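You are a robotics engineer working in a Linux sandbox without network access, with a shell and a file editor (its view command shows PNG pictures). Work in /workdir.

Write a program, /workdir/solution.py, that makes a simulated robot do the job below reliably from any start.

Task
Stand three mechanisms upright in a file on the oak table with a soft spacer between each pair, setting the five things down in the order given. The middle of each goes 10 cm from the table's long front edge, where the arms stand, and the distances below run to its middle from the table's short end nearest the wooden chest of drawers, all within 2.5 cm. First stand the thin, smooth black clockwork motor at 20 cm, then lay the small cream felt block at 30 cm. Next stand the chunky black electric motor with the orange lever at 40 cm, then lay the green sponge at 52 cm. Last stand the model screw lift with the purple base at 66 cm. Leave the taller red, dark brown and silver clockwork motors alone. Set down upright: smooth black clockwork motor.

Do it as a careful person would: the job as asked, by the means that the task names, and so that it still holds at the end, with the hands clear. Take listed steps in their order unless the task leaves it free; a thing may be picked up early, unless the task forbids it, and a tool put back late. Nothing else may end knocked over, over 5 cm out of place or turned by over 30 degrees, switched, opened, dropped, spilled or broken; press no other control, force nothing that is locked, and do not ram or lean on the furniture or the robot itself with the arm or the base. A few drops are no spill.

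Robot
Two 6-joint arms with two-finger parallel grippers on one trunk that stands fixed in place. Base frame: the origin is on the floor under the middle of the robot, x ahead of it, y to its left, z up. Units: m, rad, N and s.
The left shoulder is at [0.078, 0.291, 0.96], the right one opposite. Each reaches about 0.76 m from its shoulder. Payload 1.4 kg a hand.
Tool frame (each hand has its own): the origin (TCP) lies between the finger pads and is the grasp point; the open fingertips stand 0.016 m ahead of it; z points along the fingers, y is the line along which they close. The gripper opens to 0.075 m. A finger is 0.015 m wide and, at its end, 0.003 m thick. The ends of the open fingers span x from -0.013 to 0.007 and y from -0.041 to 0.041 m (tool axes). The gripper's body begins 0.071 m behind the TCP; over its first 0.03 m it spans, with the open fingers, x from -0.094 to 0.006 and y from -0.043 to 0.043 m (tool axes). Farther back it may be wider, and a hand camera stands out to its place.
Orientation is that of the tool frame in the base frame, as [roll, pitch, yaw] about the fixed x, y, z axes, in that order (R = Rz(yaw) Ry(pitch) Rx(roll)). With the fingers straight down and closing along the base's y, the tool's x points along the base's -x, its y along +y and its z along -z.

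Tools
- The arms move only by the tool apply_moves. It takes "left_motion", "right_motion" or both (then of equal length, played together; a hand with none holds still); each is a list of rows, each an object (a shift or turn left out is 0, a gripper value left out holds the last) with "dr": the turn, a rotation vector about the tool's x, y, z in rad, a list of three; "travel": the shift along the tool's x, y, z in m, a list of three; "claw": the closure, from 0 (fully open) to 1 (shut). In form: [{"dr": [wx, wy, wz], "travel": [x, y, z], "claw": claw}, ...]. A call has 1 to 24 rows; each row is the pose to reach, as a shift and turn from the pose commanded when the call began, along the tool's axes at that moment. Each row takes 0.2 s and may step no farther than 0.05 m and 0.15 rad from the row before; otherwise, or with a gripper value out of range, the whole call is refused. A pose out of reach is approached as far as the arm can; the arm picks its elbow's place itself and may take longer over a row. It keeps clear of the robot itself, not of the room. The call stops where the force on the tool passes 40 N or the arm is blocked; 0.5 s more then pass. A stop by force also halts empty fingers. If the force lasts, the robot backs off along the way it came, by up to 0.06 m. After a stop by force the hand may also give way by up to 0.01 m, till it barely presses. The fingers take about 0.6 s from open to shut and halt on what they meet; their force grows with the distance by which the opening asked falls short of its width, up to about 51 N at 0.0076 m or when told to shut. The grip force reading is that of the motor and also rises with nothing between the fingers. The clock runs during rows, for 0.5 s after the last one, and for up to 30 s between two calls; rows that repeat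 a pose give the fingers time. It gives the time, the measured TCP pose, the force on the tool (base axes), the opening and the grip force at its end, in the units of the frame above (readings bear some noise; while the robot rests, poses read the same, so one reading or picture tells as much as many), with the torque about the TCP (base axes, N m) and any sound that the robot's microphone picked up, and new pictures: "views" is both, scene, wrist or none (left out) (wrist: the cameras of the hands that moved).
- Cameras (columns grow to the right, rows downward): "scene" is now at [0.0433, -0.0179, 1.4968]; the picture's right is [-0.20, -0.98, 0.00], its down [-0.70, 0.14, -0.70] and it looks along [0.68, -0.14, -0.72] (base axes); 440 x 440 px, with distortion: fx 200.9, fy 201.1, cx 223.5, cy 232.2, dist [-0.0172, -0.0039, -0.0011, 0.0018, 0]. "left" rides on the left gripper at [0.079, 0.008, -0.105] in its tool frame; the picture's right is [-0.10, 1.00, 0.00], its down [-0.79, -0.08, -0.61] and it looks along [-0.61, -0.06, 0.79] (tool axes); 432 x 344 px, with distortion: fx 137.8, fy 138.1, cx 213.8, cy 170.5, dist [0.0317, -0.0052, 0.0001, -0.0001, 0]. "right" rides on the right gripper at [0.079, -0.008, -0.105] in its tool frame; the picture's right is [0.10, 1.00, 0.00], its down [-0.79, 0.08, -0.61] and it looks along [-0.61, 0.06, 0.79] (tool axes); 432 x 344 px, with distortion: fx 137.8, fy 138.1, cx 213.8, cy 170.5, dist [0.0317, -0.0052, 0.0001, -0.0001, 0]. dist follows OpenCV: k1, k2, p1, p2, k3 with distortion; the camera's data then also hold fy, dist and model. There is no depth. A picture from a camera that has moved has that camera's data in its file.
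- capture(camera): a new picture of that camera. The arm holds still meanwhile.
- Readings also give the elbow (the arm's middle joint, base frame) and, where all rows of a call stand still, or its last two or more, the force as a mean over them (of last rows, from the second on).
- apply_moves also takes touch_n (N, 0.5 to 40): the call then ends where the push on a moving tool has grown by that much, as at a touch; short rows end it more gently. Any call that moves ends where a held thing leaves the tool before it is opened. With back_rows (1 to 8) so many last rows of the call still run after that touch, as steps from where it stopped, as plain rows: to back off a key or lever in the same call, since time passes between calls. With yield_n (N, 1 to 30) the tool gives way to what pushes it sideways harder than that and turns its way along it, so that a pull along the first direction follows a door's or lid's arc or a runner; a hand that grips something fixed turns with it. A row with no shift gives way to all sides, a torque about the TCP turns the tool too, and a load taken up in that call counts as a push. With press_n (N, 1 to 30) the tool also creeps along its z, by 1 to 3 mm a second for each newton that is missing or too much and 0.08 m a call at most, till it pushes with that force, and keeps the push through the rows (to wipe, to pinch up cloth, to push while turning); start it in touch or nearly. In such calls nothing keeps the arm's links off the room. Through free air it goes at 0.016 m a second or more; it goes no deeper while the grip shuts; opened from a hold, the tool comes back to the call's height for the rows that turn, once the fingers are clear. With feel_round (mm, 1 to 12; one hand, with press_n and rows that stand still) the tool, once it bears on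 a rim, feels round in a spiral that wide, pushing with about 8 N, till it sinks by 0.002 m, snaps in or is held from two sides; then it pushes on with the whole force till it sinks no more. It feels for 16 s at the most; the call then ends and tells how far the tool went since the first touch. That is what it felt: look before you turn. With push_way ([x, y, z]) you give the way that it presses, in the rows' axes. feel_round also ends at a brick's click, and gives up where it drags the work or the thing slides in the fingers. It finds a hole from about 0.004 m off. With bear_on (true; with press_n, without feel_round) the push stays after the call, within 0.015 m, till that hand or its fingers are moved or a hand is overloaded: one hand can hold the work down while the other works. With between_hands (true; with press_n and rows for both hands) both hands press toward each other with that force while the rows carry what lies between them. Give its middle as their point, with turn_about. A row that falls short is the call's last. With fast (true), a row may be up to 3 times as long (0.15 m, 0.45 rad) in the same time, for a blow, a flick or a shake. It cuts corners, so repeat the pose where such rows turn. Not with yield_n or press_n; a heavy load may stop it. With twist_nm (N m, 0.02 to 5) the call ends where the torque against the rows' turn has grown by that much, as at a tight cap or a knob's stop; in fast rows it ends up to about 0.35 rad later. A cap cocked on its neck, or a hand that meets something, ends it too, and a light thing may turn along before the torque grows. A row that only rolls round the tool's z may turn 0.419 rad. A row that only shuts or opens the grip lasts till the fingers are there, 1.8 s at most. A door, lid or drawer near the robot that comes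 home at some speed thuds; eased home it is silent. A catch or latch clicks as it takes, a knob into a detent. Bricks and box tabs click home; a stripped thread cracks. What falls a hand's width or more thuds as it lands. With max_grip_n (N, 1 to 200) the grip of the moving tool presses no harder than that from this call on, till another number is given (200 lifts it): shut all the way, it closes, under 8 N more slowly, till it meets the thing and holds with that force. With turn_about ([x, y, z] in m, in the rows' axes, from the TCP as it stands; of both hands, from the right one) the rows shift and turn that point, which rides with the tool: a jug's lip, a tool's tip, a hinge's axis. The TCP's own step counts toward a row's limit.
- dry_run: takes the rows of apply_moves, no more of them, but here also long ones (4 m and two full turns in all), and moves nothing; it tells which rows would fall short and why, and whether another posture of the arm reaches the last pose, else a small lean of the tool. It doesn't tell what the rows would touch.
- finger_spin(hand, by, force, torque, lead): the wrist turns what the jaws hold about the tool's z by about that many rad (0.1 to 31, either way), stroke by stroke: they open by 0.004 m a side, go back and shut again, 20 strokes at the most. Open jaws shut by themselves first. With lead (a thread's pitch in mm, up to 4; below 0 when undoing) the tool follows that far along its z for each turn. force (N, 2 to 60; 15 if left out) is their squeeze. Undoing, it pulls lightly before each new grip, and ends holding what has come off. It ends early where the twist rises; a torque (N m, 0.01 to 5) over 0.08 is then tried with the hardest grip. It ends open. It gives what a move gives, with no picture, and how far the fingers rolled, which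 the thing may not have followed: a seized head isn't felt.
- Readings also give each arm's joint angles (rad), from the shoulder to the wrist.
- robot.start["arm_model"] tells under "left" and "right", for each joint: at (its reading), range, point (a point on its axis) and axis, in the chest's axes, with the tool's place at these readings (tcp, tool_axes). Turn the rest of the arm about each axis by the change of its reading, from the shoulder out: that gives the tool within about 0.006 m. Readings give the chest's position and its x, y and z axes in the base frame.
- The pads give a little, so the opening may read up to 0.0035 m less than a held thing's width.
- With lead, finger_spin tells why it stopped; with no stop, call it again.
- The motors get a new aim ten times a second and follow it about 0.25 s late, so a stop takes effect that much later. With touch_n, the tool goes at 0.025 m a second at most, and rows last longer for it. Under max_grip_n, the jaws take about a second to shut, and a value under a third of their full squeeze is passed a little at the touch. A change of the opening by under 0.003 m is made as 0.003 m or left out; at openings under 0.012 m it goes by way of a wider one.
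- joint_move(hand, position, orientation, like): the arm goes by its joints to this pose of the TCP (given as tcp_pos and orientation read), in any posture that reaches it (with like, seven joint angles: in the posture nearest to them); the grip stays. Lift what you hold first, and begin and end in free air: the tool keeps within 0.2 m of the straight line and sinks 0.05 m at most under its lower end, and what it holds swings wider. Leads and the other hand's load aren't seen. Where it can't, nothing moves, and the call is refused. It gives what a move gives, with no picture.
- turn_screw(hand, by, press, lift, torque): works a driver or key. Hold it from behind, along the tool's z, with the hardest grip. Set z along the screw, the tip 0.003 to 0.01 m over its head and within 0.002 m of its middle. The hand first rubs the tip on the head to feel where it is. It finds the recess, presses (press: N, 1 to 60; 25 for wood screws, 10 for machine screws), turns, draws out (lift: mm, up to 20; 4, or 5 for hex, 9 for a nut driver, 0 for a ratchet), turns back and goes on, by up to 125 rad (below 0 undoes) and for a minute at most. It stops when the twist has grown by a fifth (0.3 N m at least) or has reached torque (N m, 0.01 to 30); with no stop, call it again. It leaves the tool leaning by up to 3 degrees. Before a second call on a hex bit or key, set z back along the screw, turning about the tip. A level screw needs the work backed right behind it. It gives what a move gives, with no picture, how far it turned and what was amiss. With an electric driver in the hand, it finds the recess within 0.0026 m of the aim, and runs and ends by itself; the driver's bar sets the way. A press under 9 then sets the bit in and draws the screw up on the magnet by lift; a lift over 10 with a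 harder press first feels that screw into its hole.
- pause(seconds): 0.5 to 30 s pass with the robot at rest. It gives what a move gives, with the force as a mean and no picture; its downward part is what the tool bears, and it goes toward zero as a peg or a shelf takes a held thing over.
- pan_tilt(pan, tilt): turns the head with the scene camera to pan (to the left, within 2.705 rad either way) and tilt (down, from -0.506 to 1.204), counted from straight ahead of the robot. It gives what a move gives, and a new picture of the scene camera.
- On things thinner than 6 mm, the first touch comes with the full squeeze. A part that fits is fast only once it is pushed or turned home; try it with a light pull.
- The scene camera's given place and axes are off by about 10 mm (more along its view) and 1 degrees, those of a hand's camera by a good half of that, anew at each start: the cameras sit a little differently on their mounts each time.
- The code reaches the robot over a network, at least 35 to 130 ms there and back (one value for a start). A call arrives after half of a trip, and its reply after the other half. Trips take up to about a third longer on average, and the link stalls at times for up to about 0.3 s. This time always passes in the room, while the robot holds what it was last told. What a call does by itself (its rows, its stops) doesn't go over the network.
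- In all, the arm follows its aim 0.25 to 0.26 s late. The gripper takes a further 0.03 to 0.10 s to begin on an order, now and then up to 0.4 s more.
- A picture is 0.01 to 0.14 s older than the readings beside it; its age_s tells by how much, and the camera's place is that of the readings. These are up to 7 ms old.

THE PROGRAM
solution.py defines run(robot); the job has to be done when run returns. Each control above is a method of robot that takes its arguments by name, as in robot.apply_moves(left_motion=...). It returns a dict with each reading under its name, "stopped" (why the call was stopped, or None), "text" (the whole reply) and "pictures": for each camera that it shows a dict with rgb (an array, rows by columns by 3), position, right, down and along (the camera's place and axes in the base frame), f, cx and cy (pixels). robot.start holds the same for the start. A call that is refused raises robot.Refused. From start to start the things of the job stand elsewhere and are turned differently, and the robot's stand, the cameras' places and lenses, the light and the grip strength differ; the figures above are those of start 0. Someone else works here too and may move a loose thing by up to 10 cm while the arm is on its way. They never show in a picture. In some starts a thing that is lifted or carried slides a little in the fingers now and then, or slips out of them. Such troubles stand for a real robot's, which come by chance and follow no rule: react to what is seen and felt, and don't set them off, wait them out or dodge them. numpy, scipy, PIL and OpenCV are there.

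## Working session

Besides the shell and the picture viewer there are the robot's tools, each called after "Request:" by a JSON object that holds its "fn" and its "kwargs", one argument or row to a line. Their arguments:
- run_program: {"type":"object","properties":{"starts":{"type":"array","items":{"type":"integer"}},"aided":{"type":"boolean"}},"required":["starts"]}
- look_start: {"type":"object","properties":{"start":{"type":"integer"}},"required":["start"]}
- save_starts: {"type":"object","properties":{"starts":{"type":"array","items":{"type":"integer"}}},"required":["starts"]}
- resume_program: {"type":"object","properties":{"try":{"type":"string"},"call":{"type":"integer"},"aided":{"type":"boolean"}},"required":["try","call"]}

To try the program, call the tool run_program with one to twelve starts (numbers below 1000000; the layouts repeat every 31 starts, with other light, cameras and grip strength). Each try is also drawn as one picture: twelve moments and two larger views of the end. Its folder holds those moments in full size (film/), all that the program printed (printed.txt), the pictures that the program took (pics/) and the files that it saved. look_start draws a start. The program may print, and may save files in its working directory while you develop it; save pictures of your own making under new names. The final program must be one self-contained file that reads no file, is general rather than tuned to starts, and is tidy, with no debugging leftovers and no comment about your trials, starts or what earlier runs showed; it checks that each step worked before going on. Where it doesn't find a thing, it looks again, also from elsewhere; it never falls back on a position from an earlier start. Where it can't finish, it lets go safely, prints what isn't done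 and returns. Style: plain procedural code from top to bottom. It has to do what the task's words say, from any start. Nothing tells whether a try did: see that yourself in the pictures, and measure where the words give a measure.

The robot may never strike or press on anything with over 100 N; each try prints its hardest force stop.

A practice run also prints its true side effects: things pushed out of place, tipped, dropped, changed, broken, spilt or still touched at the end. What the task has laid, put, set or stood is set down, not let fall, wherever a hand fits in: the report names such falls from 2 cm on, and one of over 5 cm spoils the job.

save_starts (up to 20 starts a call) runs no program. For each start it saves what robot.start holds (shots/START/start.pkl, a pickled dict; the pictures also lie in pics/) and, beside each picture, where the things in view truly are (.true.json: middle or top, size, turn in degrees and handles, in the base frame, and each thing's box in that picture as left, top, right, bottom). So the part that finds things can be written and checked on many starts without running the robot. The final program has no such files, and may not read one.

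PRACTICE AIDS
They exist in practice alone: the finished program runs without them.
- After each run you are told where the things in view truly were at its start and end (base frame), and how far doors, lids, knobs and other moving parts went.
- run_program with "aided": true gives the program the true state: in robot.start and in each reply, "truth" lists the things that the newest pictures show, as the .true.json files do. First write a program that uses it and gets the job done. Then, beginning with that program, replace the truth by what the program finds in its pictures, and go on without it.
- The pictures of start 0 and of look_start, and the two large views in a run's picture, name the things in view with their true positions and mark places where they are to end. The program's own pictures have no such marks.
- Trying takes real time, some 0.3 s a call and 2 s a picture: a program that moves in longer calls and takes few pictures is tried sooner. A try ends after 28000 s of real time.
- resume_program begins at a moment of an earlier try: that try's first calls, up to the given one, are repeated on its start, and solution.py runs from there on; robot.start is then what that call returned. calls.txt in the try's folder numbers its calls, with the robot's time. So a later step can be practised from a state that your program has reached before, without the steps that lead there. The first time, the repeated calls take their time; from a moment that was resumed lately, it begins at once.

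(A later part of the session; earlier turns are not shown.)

View /workdir/v/a.png

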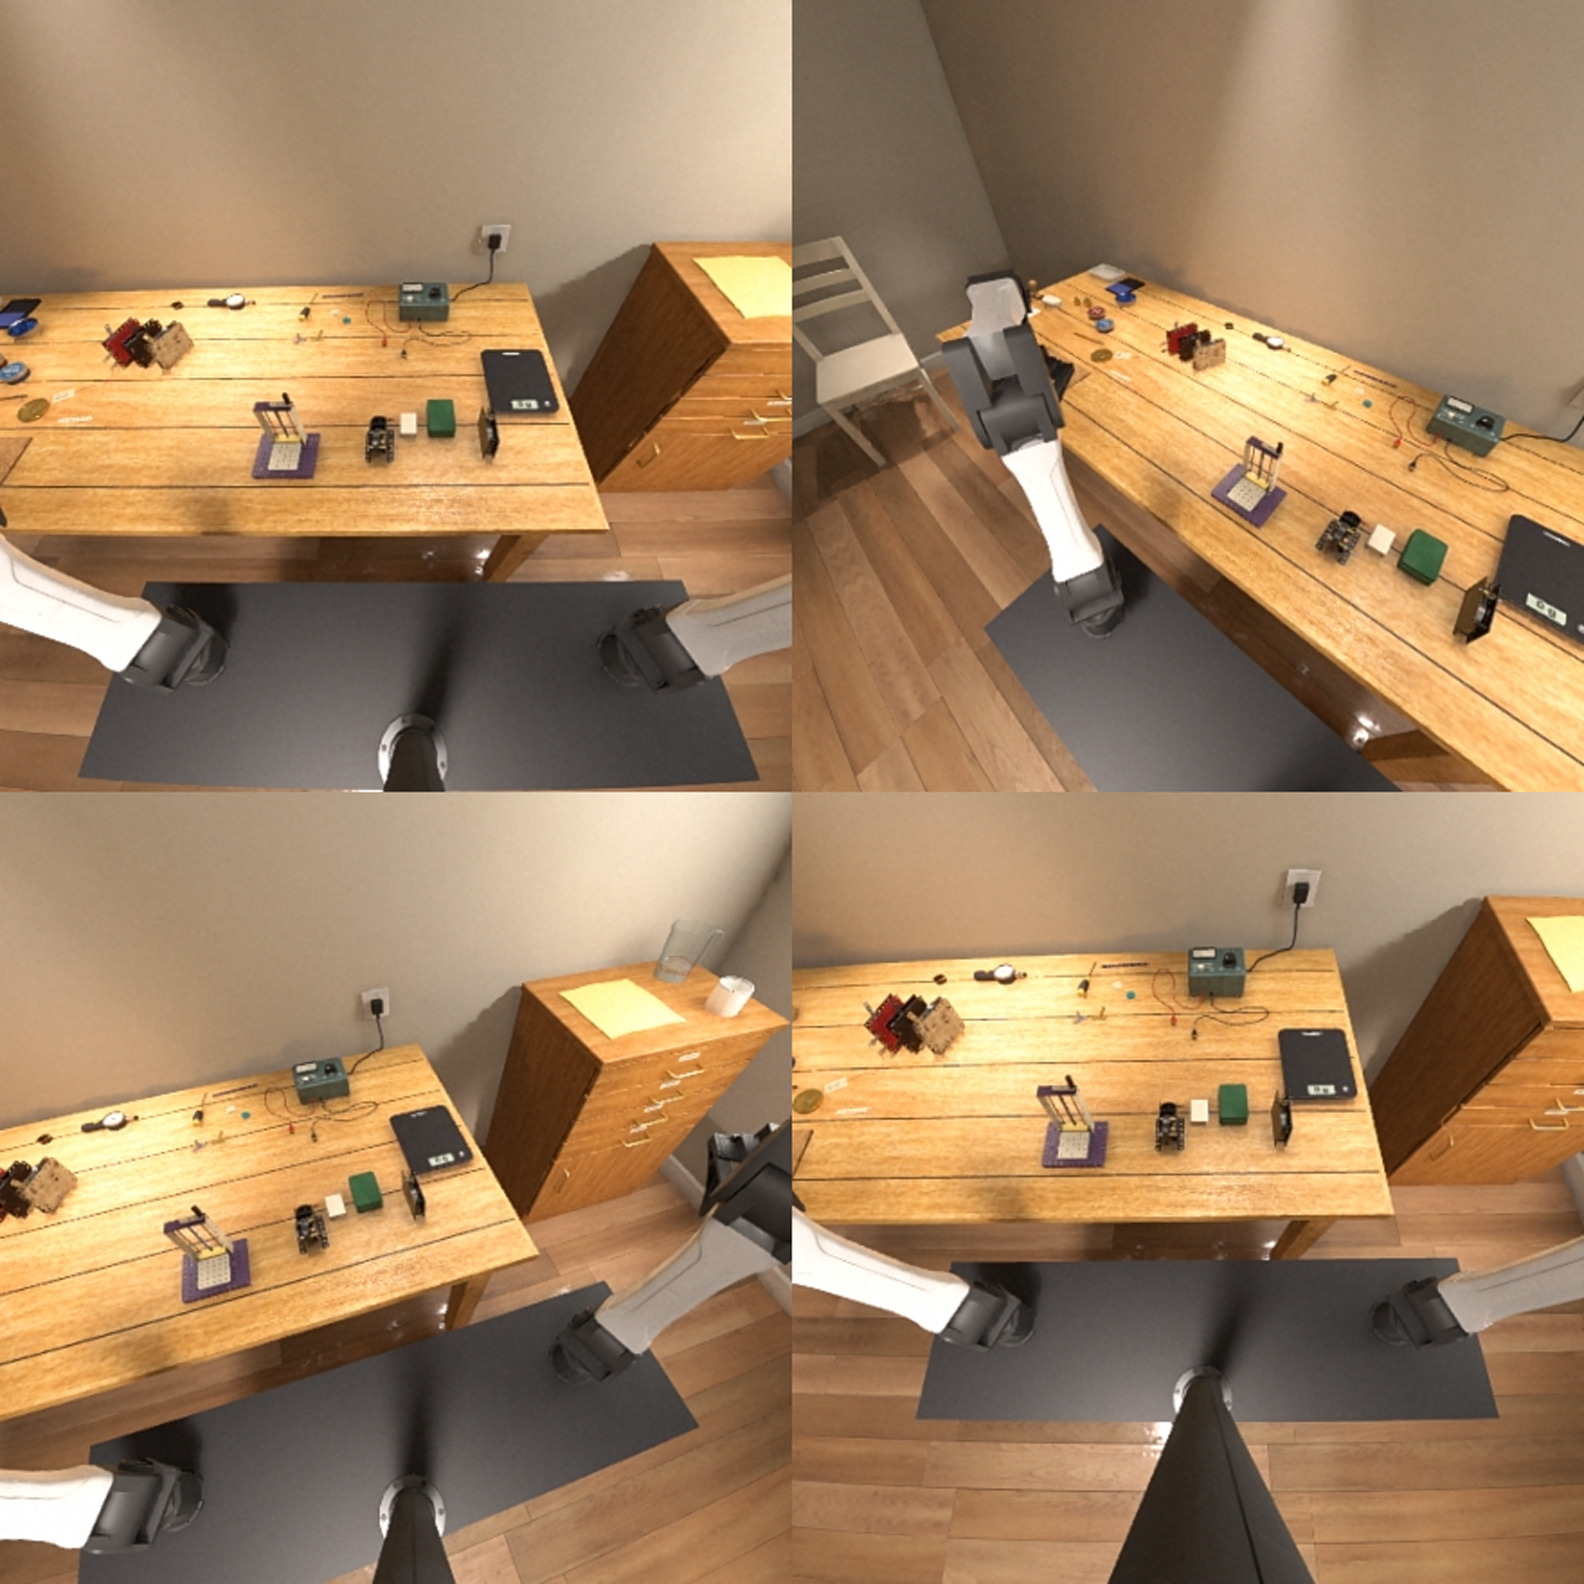

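View /workdir/v/b.png

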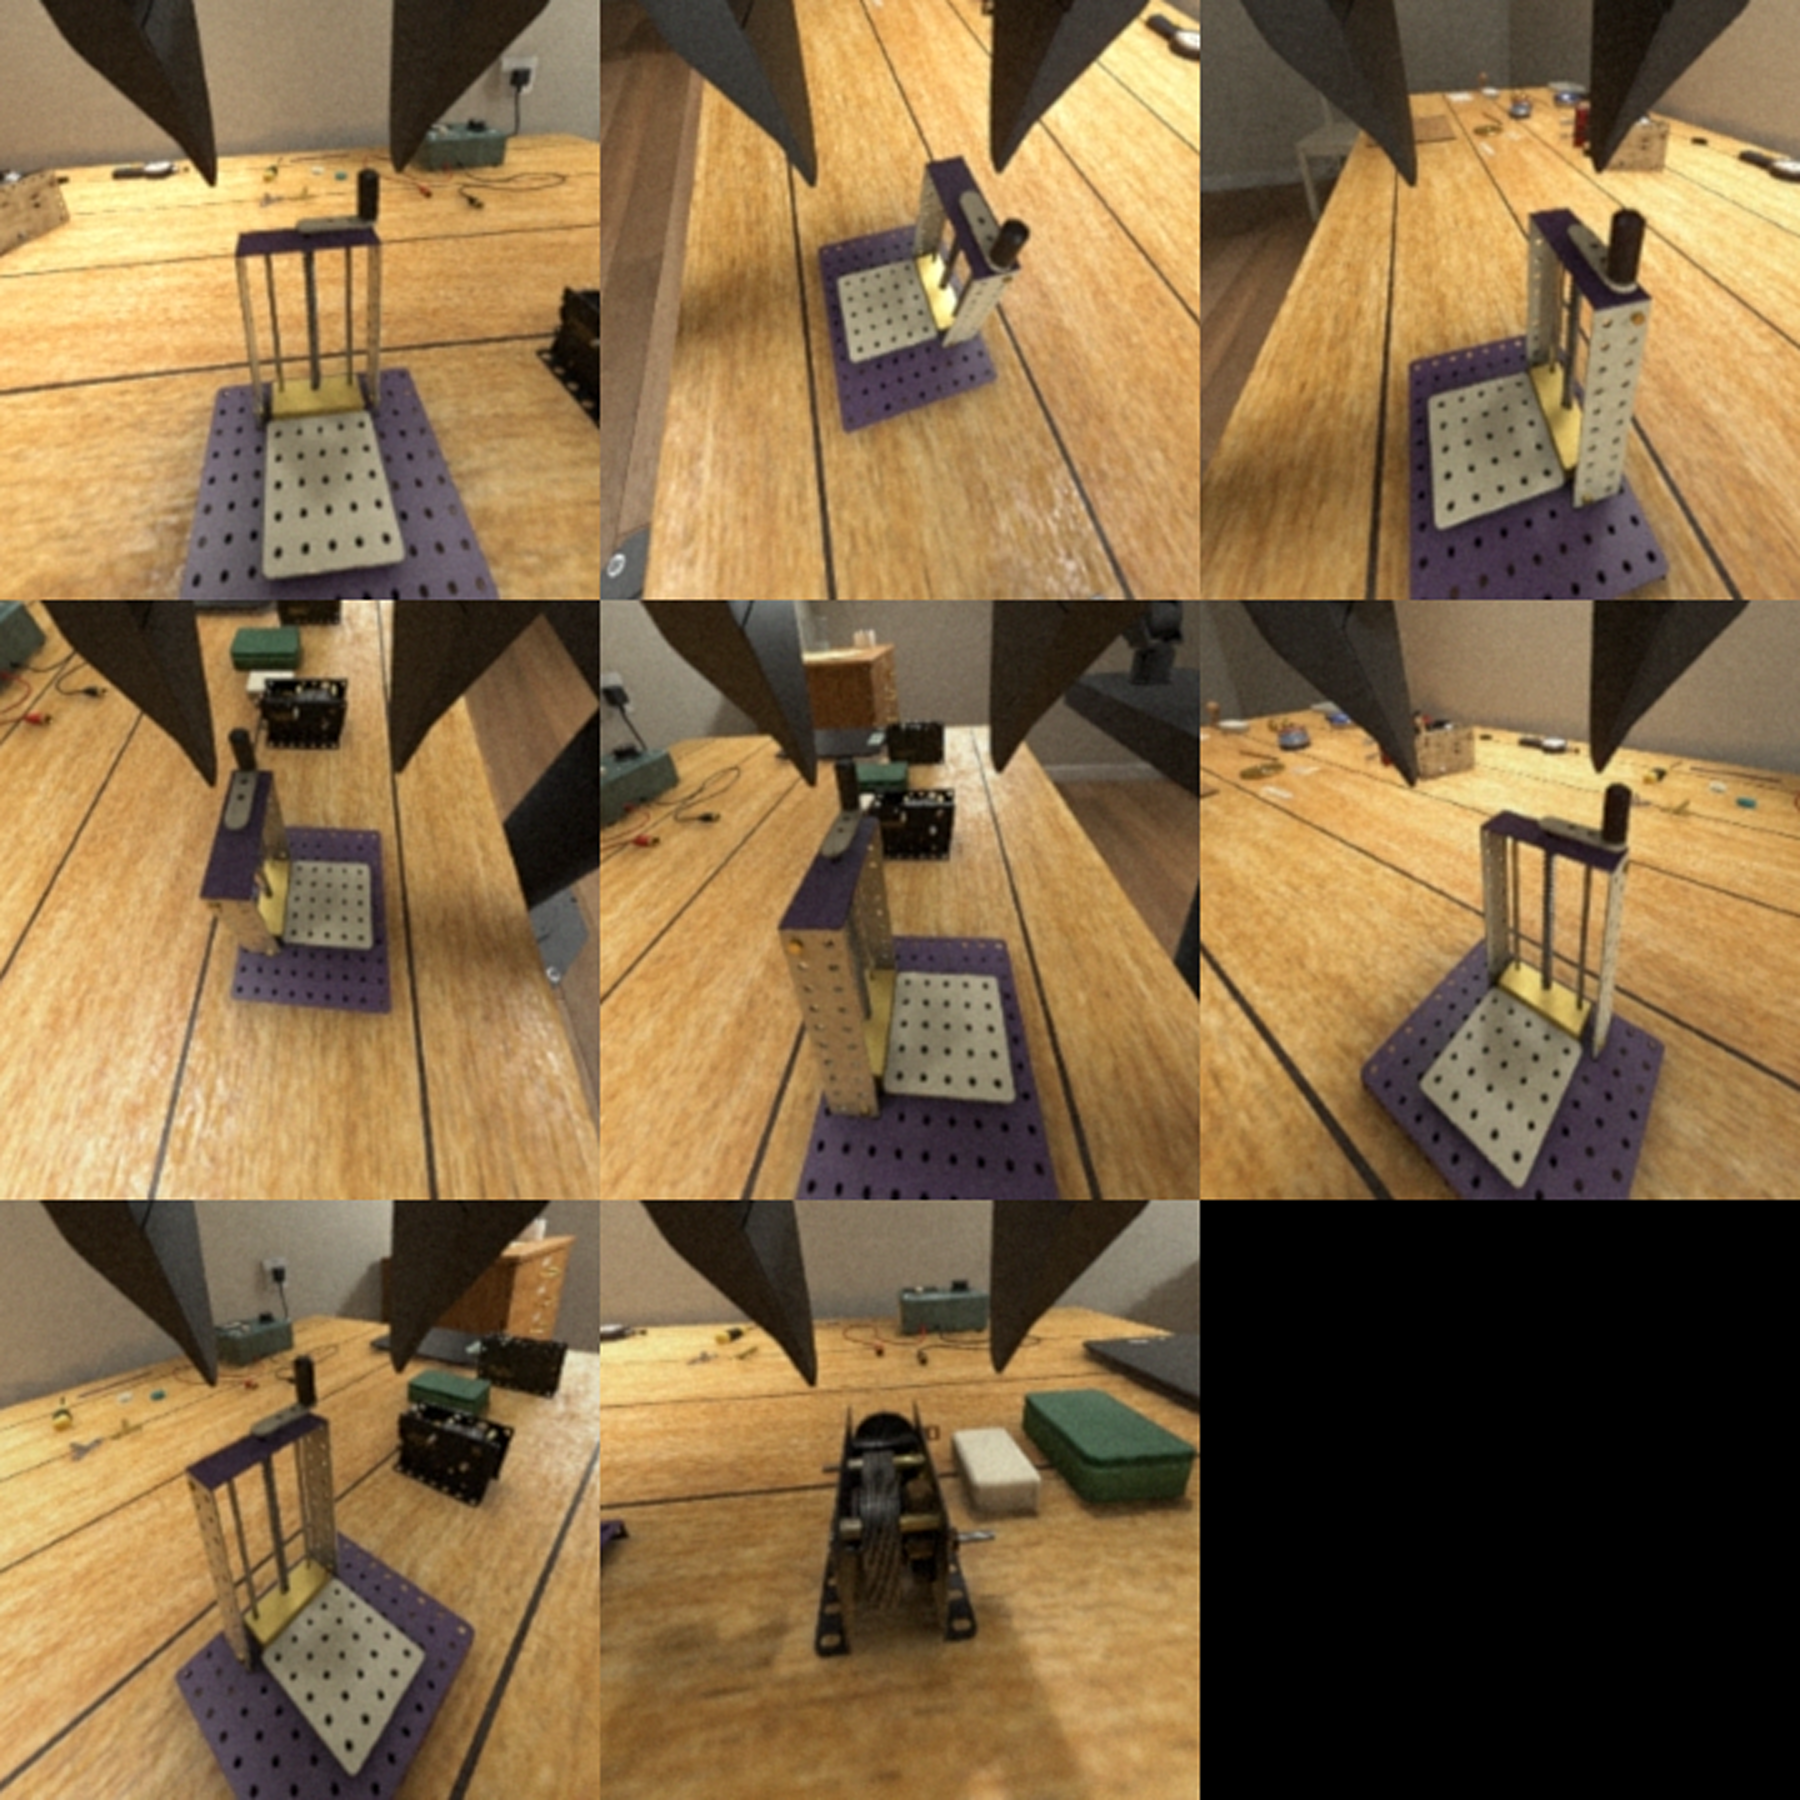

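View /workdir/v/c.png

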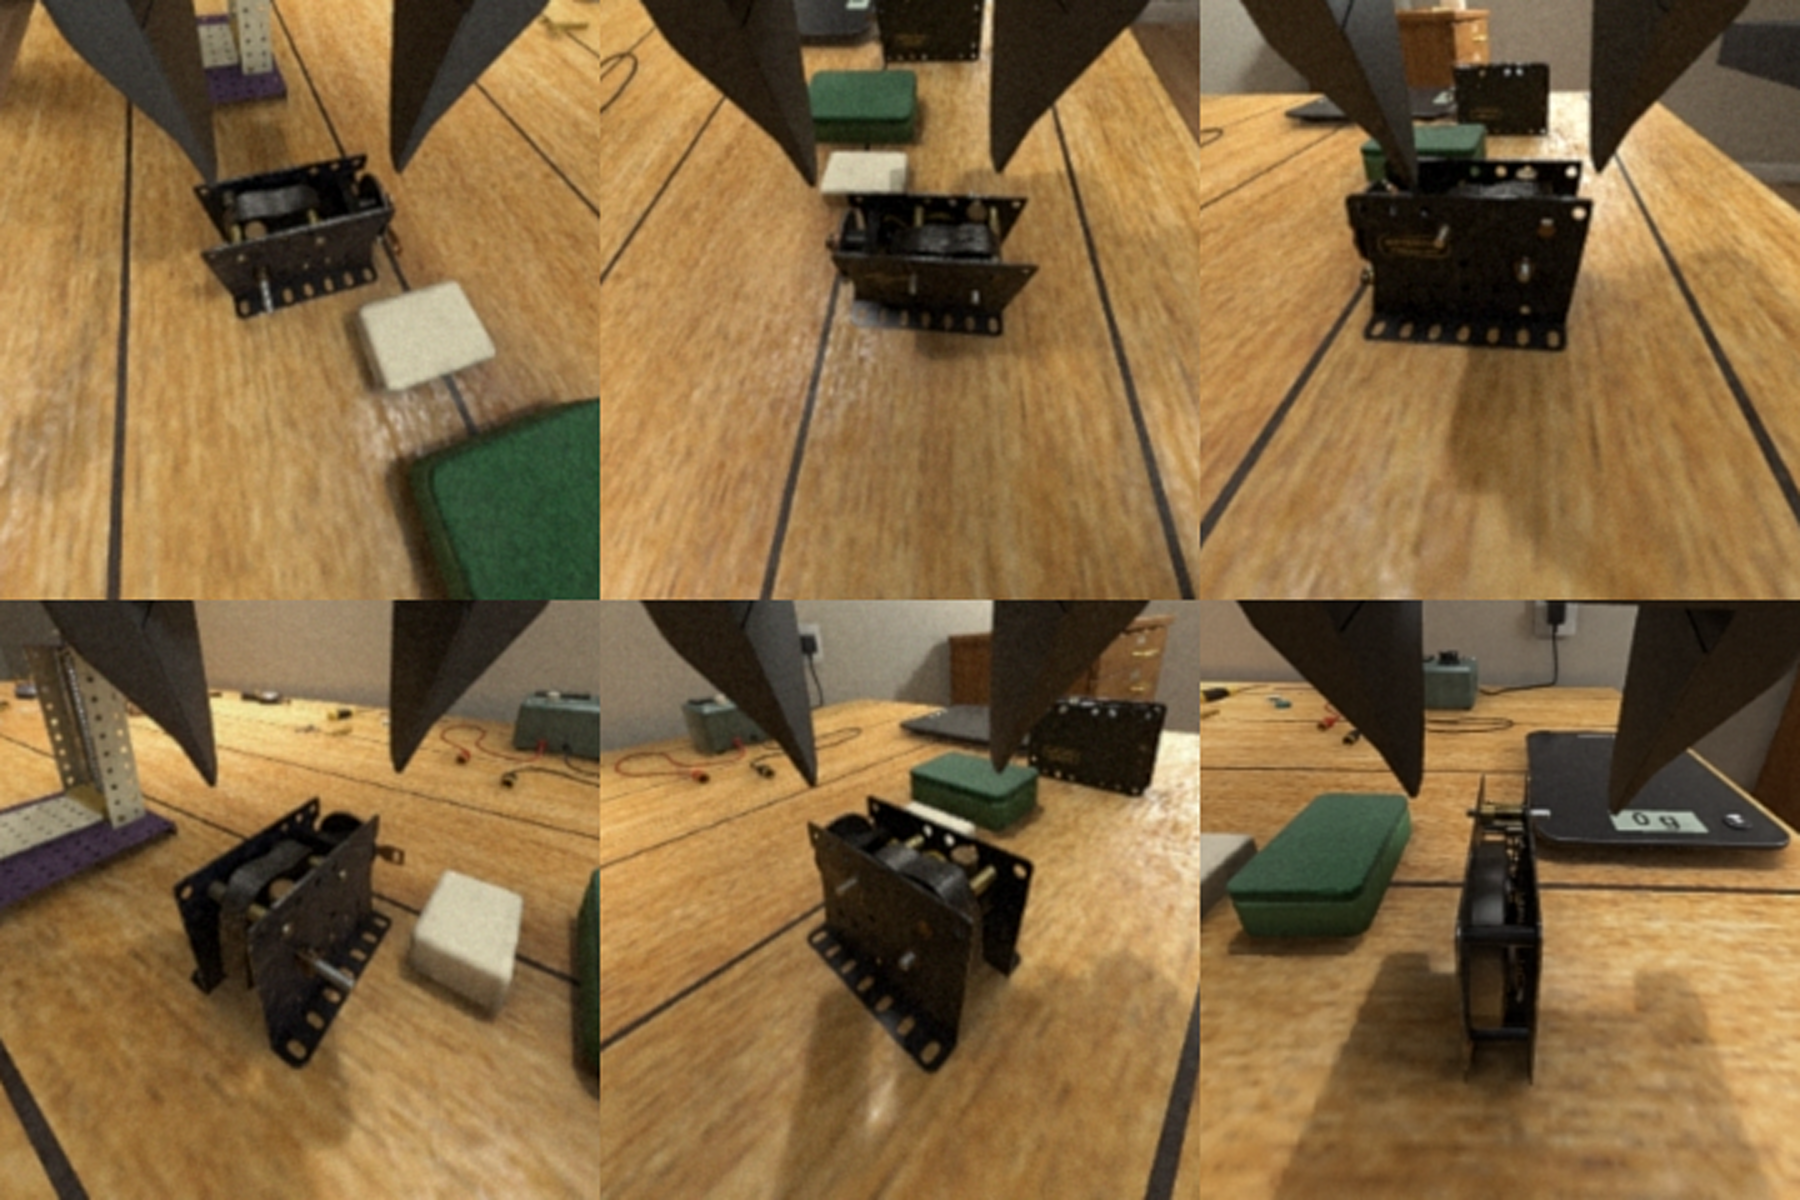

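View /workdir/v/d.png

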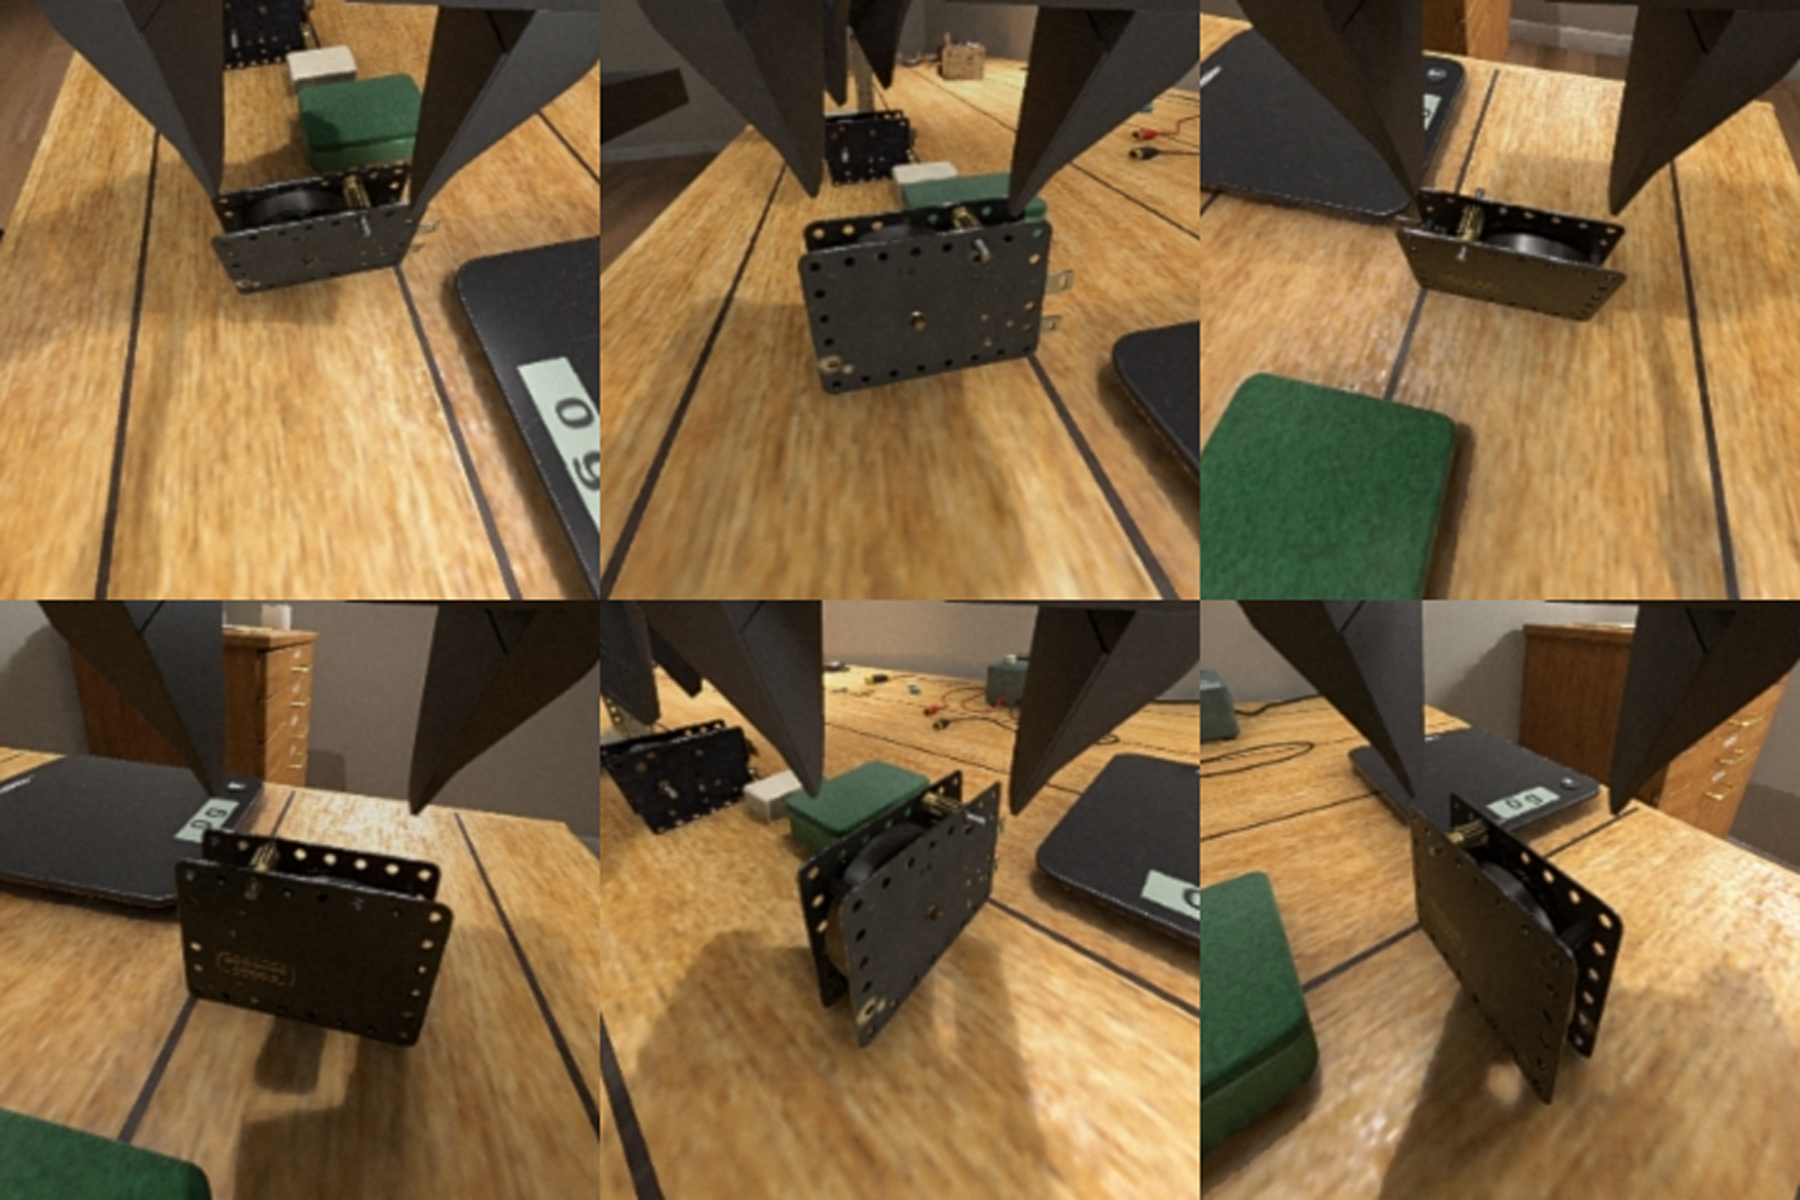

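```bash
cd /workdir
cat > mv.py <<'E'
import numpy as np, pickle, cv2
from scipy.spatial.transform import Rotation as Rot
def toolR(yaw,tilt):
    return Rot.from_euler('z',yaw,degrees=True).as_matrix()@Rot.from_euler('y',-tilt,degrees=True).as_matrix()@np.diag([-1.,1,-1])
LOG=[]; CMD={}; LAST={}
def meas(h):
    r=LAST['r']; return np.array(r[h+'_tcp_pos']),Rot.from_euler('xyz',r[h+'_orientation']).as_matrix()
def note(r,tag=''):
    LAST['r']=r
    r['tag']=tag
    LOG.append(r); return r
def show(h,tag):
    r=LAST['r']; p,R=meas(h)
    print(f"{r['time_s']:6.1f} {tag:12s} {h} pos {np.round(p,4)} err {np.round(1000*(p-CMD[h][0]),1)} rot {np.round(Rot.from_matrix(R@CMD[h][1].T).as_rotvec(degrees=True),1)} F {r[h+'_contact_force']} w {r[h+'_grip_width']} g {r[h+'_gripper_force']} {r['stopped'] or ''}")
def jm(robot,h,p,R):
    r=note(robot.joint_move(hand=h,position=list(map(float,p)),orientation=list(map(float,Rot.from_matrix(R).as_euler('xyz')))))
    CMD[h]=(np.array(p,float),R); show(h,'jm'); return r
def go(robot,h,p,R=None,claw=None,step=0.03,tag='go',hold=0,**kw):
    p0,R0=CMD[h]; p=np.array(p,float); R=R0 if R is None else R
    d=R0.T@(p-p0); w=Rot.from_matrix(R0.T@R).as_rotvec()
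    n=int(min(24-hold,max(1,np.ceil(np.linalg.norm(d)/step),np.ceil(np.linalg.norm(w)/0.12))))
    rows=[{'travel':(d*min(i,n)/n).tolist(),'dr':(w*min(i,n)/n).tolist()} for i in range(1,n+1+hold)]
    if claw is not None:
        for x in rows: x['claw']=claw
    r=note(robot.apply_moves(**{h+'_motion':rows},**kw),tag)
    CMD[h]=(p,R); show(h,tag)
    if r['stopped']: CMD[h]=meas(h)
    return r
PARK={'left':([0.2,0.62,1.0],toolR(30,0)),'right':([0.15,-0.6,1.0],toolR(-30,0))}
def park(robot):
    for h in PARK: jm(robot,h,*PARK[h])
def truth():
    return {t['name']:t for r in LOG for t in r.get('truth',[])}
NAMES=dict(clock='smooth black clockwork motor',felt='hard felt polishing block',motor='electric motor',sponge='sponge',lift='model screw lift')
E
cat mv.py - > solution.py <<'E'
def run(robot):
    note(dict(robot.start),'start')
    park(robot)
    for pan,tilt in ((-0.35,0.9),(0.35,1.1),(0,1.0)):
        note(robot.pan_tilt(pan=pan,tilt=tilt),'scene')
    T=truth()
    for n,h,tilt,off in (('clock','right',30,[-0.04,0,0.08]),('sponge','right',45,[-0.07,0,0.11]),('felt','left',40,[-0.05,0,0.11]),('motor','left',35,[-0.04,0,0.08]),('lift','left',55,[-0.04,0,0.06])):
        c=np.array(T[NAMES[n]]['centre'])+off
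        if n in('clock','felt'): jm(robot,h,[0.36,-0.2 if h=='right' else 0.2,1.0],toolR(0,tilt))
        if n=='lift': go(robot,h,[c[0]-0.05,c[1],1.0],toolR(0,tilt))
        else: go(robot,h,[c[0],c[1],0.97],toolR(0,tilt))
        go(robot,h,c,tag=n,views='both',hold=1)
        go(robot,h,[c[0]-0.03,c[1],1.0 if n=='lift' else 0.97])
        if n=='sponge': jm(robot,h,*PARK[h])
    pickle.dump(LOG,open('log.pkl','wb'))
E
```

```text
(no output)
```

Request:
{"fn": "run_program", "kwargs": {
  "starts": [0,1,2,3,4,5,9,10,13,14,22,28],
  "aided": true
}}

```text
start 0: the program ran to its end; ended at 37 s after 23 calls; force stops 0; side effects: none; picture: runs/005_start0/film.png
truly, at the start (base frame, m): smooth black clockwork motor middle [0.473, -0.196, 0.798], turned 0.0 degrees; table front top [0.46, 0.55, 0.76], turned -90.0 degrees; hard felt polishing block middle [0.466, -0.028, 0.771], turned 80.0 degrees; electric motor middle [0.547, 0.086, 0.792], turned 0.0 degrees; sponge middle [0.686, -0.168, 0.776]; model screw lift middle [0.681, 0.187, 0.831], turned -90.0 degrees; smooth black clockwork motor drive shaft middle [0.492, -0.197, 0.83], turned to 0.0 degrees (shut 0.0, open 360.0); lift screw crank middle [0.718, 0.173, 0.878], turned to -0.0 degrees (shut 0.0, open 2160.0)
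truly, at the end (base frame, m): smooth black clockwork motor middle [0.473, -0.196, 0.798], turned 0.0 degrees; hard felt polishing block middle [0.466, -0.028, 0.771], turned 80.0 degrees; electric motor middle [0.547, 0.086, 0.792], turned 0.0 degrees; sponge middle [0.686, -0.168, 0.776]; model screw lift middle [0.711, 0.098, 0.831], turned -91.0 degrees; lift screw crank middle [0.748, 0.084, 0.878], turned to -0.0 degrees (shut 0.0, open 2160.0); electric motor reversing lever middle [0.591, 0.081, 0.799], turned to 0.0 degrees (shut 0.0, open 28.0); inner terminal nut middle [0.594, 0.095, 0.774], turned to 0.0 degrees (shut 0.0, open 360.0); lift platform middle [0.724, 0.098, 0.781], slid to -0.0 (shut 0.0, open 0.049); brass winding key middle [0.91, 0.21, 0.764], turned -102.0 degrees; steel winding key middle [0.901, 0.268, 0.764], turned -70.0 degrees; black lead plug middle [0.825, -0.04, 0.767], turned -90.0 degrees; red lead plug middle [0.875, 0.015, 0.767], turned -90.0 degrees; smooth black clockwork motor drive shaft middle [0.492, -0.197, 0.83], turned to 0.0 degrees (shut 0.0, open 360.0); push-on pulley middle [0.98, 0.135, 0.763], turned -90.0 degrees
truly, parts that move: smooth black clockwork motor drive shaft turns from 0 (shut) to 360 (open) degrees: 0 at the start, 0 to 0 on the way, 0 at the end; lift screw crank turns from 0 (shut) to 2160 (open) degrees: -0 at the start, -0 to -0 on the way, -0 at the end; electric motor shaft turns from 0 (shut) to 360 (open) degrees: 0 at the start, 0 to 0 on the way, 0 at the end; kitchen scale tare button slides from 0 (shut) to 2 (open) mm: -0 at the start, -0 to -0 on the way, -0 at the end; electric motor reversing lever turns from 0 (shut) to 28 (open) degrees: 0 at the start, 0 to 0 on the way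, 0 at the end; lift platform slides from 0 (shut) to 49 (open) mm: -0 at the start, -0 to -0 on the way, -0 at the end; speed knob turns from 0 (shut) to 270 (open) degrees: 0 at the start, 0 to 0 on the way, 0 at the end; smooth black motor brake lever turns from 0 (shut) to -22 (open) degrees: 0 at the start, 0 to 0 on the way, 0 at the end
, -3.8] w 0.075 g 0.0 
   3.0 jm           right pos [ 0.1487 -0.5986  1.0008] err [-1.3  1.4  0.8] rot [-0.3  0.2  0.1] F [-2.0, 6.2, -3.4] w 0.075 g 0.0 
   9.1 jm           right pos [ 0.36   -0.1992  0.9994] err [ 0.   0.8 -0.6] rot [0.2 0.3 0.3] F [4.7, 1.8, 3.8] w 0.075 g 0.0 
  10.3 go           right pos [ 0.4289 -0.1967  0.97  ] err [-4.1 -0.7  0. ] rot [-0.2  0.  -0.1] F [-6.4, -1.3, -2.5] w 0.075 g 0.0 
  12.0 clock        right pos [ 0.4332 -0.1952  0.8824] err [0.2 0.8 4.4] rot [ 0.1 -0.7 -0.2] F [0.2, 0.5, 2.0] w 0.075 g 0.1 
  13.4 go           right pos [ 0.4008 -0.1964  0.9641] err [-2.2 -0.4 -5.9] rot [-0.1  0.8  0.3] F [-2.2, -2.0, -4.1] w 0.075 g 0.0 
  15.7 go           right pos [ 0.6132 -0.1644  0.9736] err [-2.8  3.6  3.6] rot [ 0.5 -0.1  0.2] F [-8.8, -2.3, -3.2] w 0.075 g 0.0 
  17.1 sponge       right pos [ 0.6169 -0.1647  0.8945] err [0.9 3.3 8.5] rot [ 0.6 -0.5  0.1] F [0.9, 0.4, 1.8] w 0.075 g 0.1 
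  18.4 go           right pos [ 0.5861 -0.1702  0.9586] err [  0.1  -2.2 -11.4] rot [-0.2  1.2  0.3] F [-5.5, -1.3, -4.2] w 0.075 g 0.2 
  20.2 jm           right pos [ 0.1506 -0.6026  0.9979] err [ 0.6 -2.6 -2.1] rot [0.  0.5 0. ] F [1.7, -1.3, -0.5] w 0.075 g 0.0 
  22.0 jm           left pos [0.3609 0.1993 0.9998] err [ 0.9 -0.7 -0.2] rot [-0.2  0.5 -0.2] F [3.4, -1.7, 2.0] w 0.075 g 0.0 
  24.2 go           left pos [ 0.4153 -0.0264  0.972 ] err [-0.7  1.6  2. ] rot [-0.5 -0.1 -0.3] F [-4.3, 8.0, -2.3] w 0.075 g 0.0 
  25.6 felt         left pos [ 0.4171 -0.0296  0.8867] err [ 1.1 -1.6  5.7] rot [-0.7 -0.2 -0.4] F [-0.3, -0.5, 2.4] w 0.075 g 0.1 
  27.1 go           left pos [ 0.3856 -0.0271  0.9601] err [-0.4  0.9 -9.9] rot [ 0.7  0.9 -0.3] F [0.1, 0.2, -1.8] w 0.075 g 0.0 
  29.1 go           left pos [0.506  0.0865 0.9724] err [-1.   0.5  2.4] rot [-0.1 -0.5  0.3] F [-7.0, 3.5, -3.6] w 0.075 g 0.2 
  30.8 motor        left pos [0.5084 0.0844 0.8797] err [ 1.4 -1.6  7.7] rot [-0.3 -0.9  0.2] F [0.1, -0.3, 2.0] w 0.075 g 0.0 
  32.2 go           left pos [0.4771 0.0875 0.9609] err [ 0.1  1.5 -9.1] rot [ 0.4  0.9 -0.4] F [2.3, -1.1, -2.5] w 0.075 g 0.0 
  34.1 go           left pos [0.5894 0.1856 1.0042] err [-1.6 -1.4  4.2] rot [-0.2 -0.   0.3] F [-4.4, -0.6, 1.2] w 0.075 g 0.0 
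  35.7 lift         left pos [0.6366 0.1862 0.8906] err [-4.4 -0.8 -0.4] rot [-0.   0.8  0.3] F [-5.2, 1.1, 0.7] w 0.075 g 0.1 
  37.2 go           left pos [0.6116 0.1887 0.9902] err [ 0.6  1.7 -9.8] rot [0.1 0.8 0.1] F [1.7, 0.8, -2.1] w 0.075 g 0.0

start 1: the program ran to its end; ended at 37 s after 23 calls; force stops 0; side effects: none; picture: runs/005_start1/film.png
truly, at the start (base frame, m): smooth black clockwork motor middle [0.504, -0.111, 0.798], turned 0.0 degrees; table front top [0.41, 0.65, 0.76], turned -90.0 degrees; hard felt polishing block middle [0.491, 0.027, 0.771], turned 12.0 degrees; electric motor middle [0.479, 0.107, 0.792], turned 0.0 degrees; sponge middle [0.635, -0.064, 0.776]; model screw lift middle [0.611, 0.39, 0.831], turned -90.0 degrees; electric motor shaft middle [0.451, 0.094, 0.792], turned to 0.0 degrees (shut 0.0, open 360.0); lift platform middle [0.624, 0.39, 0.781], slid to -0.0 (shut 0.0, open 0.049); smooth black clockwork motor drive shaft middle [0.523, -0.111, 0.83], turned to 0.0 degrees (shut 0.0, open 360.0)
truly, at the end (base frame, m): smooth black clockwork motor middle [0.504, -0.111, 0.798], turned 0.0 degrees; table front top [0.41, 0.65, 0.76], turned -90.0 degrees; hard felt polishing block middle [0.491, 0.027, 0.771], turned 12.0 degrees; electric motor middle [0.479, 0.107, 0.792], turned 0.0 degrees; sponge middle [0.635, -0.064, 0.776]; model screw lift middle [0.611, 0.39, 0.831], turned -90.0 degrees; lift screw crank middle [0.648, 0.376, 0.878], turned to -0.0 degrees (shut 0.0, open 2160.0); lift platform middle [0.624, 0.39, 0.781], slid to -0.0 (shut 0.0, open 0.049); steel winding key middle [0.851, 0.368, 0.764], turned -70.0 degrees; brass winding key middle [0.86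, 0.31, 0.764], turned -102.0 degrees; nickel motor reversing lever middle [0.749, 0.72, 0.856], turned to -0.0 degrees (shut 0.0, open 24.0); nickel motor brake lever middle [0.726, 0.729, 0.808], turned to -0.0 degrees (shut 0.0, open 20.0); nickel clockwork motor middle [0.786, 0.708, 0.807], turned -22.0 degrees
truly, parts that move: electric motor shaft turns from 0 (shut) to 360 (open) degrees: 0 at the start, 0 to 0 on the way, 0 at the end; lift platform slides from 0 (shut) to 49 (open) mm: -0 at the start, -0 to -0 on the way, -0 at the end; smooth black clockwork motor drive shaft turns from 0 (shut) to 360 (open) degrees: 0 at the start, 0 to 0 on the way, 0 at the end; electric motor reversing lever turns from 0 (shut) to 28 (open) degrees: 0 at the start, 0 to 0 on the way, 0 at the end; kitchen scale tare button slides from 0 (shut) to 2 (open) mm: -0 at the start, -0 to -0 on the way, -0 at the end; speed knob turns from 0 (shut) to 270 (open) degrees: 0 at the start, 0 to 0 on the way, 0 at the end; outer terminal nut turns from 0 (shut) to 360 (open) degrees: -0 at the start, -0 to -0 on the way, -0 at the end; outer terminal nut neck slides from 0 (shut) to 1 (open) mm: 0 at the start, 0 to 0 on the way, 0 at the end
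 [-2.0, -3.6, -2.4] w 0.075 g 0.2 
   2.9 jm           right pos [ 0.1497 -0.5995  1.0006] err [-0.3  0.5  0.6] rot [-0.4  0.1 -0.1] F [-1.4, 4.9, -3.1] w 0.075 g 0.2 
   9.1 jm           right pos [ 0.3611 -0.1985  0.9999] err [ 1.1  1.5 -0.1] rot [0.  0.2 0.3] F [1.7, 0.0, 2.4] w 0.075 g 0.1 
  10.7 go           right pos [ 0.4608 -0.1121  0.9711] err [-3.2 -1.1  1.1] rot [ 0.1 -0.   0.1] F [-6.9, -4.9, -3.1] w 0.075 g 0.1 
  12.3 clock        right pos [ 0.4652 -0.1115  0.8847] err [ 1.2 -0.5  6.7] rot [ 0.4 -0.6 -0.1] F [-0.3, 1.0, 1.8] w 0.075 g 0.1 
  13.7 go           right pos [ 0.4337 -0.1125  0.9625] err [-0.3 -1.5 -7.5] rot [-0.2  0.9  0.2] F [0.1, -1.0, -2.8] w 0.075 g 0.1 
  15.3 go           right pos [ 0.5609 -0.0636  0.9731] err [-4.1  0.4  3.1] rot [0.1 0.3 0.1] F [-8.5, -5.5, -2.7] w 0.075 g 0.0 
  16.7 sponge       right pos [ 0.5658 -0.0614  0.8938] err [0.8 2.6 7.8] rot [ 0.5 -0.5  0.1] F [-0.5, -0.3, 1.5] w 0.075 g 0.0 
  17.9 go           right pos [ 0.5374 -0.0639  0.9642] err [ 2.4  0.1 -5.8] rot [-0.1  0.6  0.3] F [0.4, -0.4, -3.2] w 0.075 g 0.0 
  19.9 jm           right pos [ 0.1509 -0.6027  0.9976] err [ 0.9 -2.7 -2.4] rot [-0.2  0.3  0. ] F [-0.5, 0.8, -1.4] w 0.075 g 0.0 
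  21.7 jm           left pos [0.3612 0.1993 1.0006] err [ 1.2 -0.7  0.6] rot [-0.2  0.4 -0.1] F [2.8, -0.2, 1.3] w 0.075 g 0.1 
  23.7 go           left pos [0.4402 0.0277 0.9698] err [-0.8  0.7 -0.2] rot [-0.5 -0.1 -0.2] F [-5.6, 5.3, -3.4] w 0.075 g 0.1 
  25.1 felt         left pos [0.4423 0.025  0.8874] err [ 1.3 -2.   6.4] rot [-0.6 -0.3 -0.2] F [0.8, -0.1, 1.8] w 0.075 g 0.1 
  26.5 go           left pos [0.4107 0.029  0.9615] err [-0.3  2.  -8.5] rot [ 0.5  0.8 -0.2] F [2.1, -2.5, -0.6] w 0.075 g 0.0 
  27.8 go           left pos [0.4399 0.1062 0.9668] err [ 0.9 -0.8 -3.2] rot [0.5 0.3 0. ] F [7.1, -4.8, 1.2] w 0.075 g 0.0 
  29.4 motor        left pos [0.4406 0.1064 0.8782] err [ 1.6 -0.6  6.2] rot [-0.1 -0.7  0. ] F [-0.7, 0.1, 0.8] w 0.075 g 0.0 
  30.9 go           left pos [0.4086 0.1086 0.9631] err [-0.4  1.6 -6.9] rot [ 0.3  0.8 -0.2] F [0.4, 0.8, -3.0] w 0.075 g 0.1 
  33.7 go           left pos [0.5179 0.3884 0.9995] err [-3.1 -1.6 -0.5] rot [-0.3  0.5 -0.1] F [-7.7, -2.7, -2.9] w 0.075 g 0.2 
  35.3 lift         left pos [0.5712 0.3918 0.8946] err [0.2 1.8 3.6] rot [ 0.1 -0.3 -0.1] F [1.7, 2.5, 1.3] w 0.075 g 0.0 
  36.7 go           left pos [0.541  0.3889 0.9937] err [ 0.  -1.1 -6.3] rot [-0.2  0.8  0.2] F [0.4, -0.9, -3.5] w 0.075 g 0.0

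start 2: the program ran to its end; ended at 38 s after 23 calls; force stops 0; side effects: none; picture: runs/005_start2/film.png
truly, at the start (base frame, m): smooth black clockwork motor middle [0.416, -0.119, 0.798], turned 0.0 degrees; table front top [0.41, 0.6, 0.76], turned -90.0 degrees; hard felt polishing block middle [0.477, -0.03, 0.771], turned 3.0 degrees; electric motor middle [0.46, 0.078, 0.792], turned 0.0 degrees; sponge middle [0.642, -0.095, 0.776]; model screw lift middle [0.536, 0.256, 0.831], turned -90.0 degrees; knurled brush cap middle [0.432, 0.066, 0.814], turned 0.0 degrees; lift screw crank middle [0.573, 0.242, 0.878], turned to -0.0 degrees (shut 0.0, open 2160.0); lift platform middle [0.549, 0.256, 0.781], slid to -0.0 (shut 0.0, open 0.049); smooth black clockwork motor drive shaft middle [0.435, -0.12, 0.83], turned to 0.0 degrees (shut 0.0, open 360.0)
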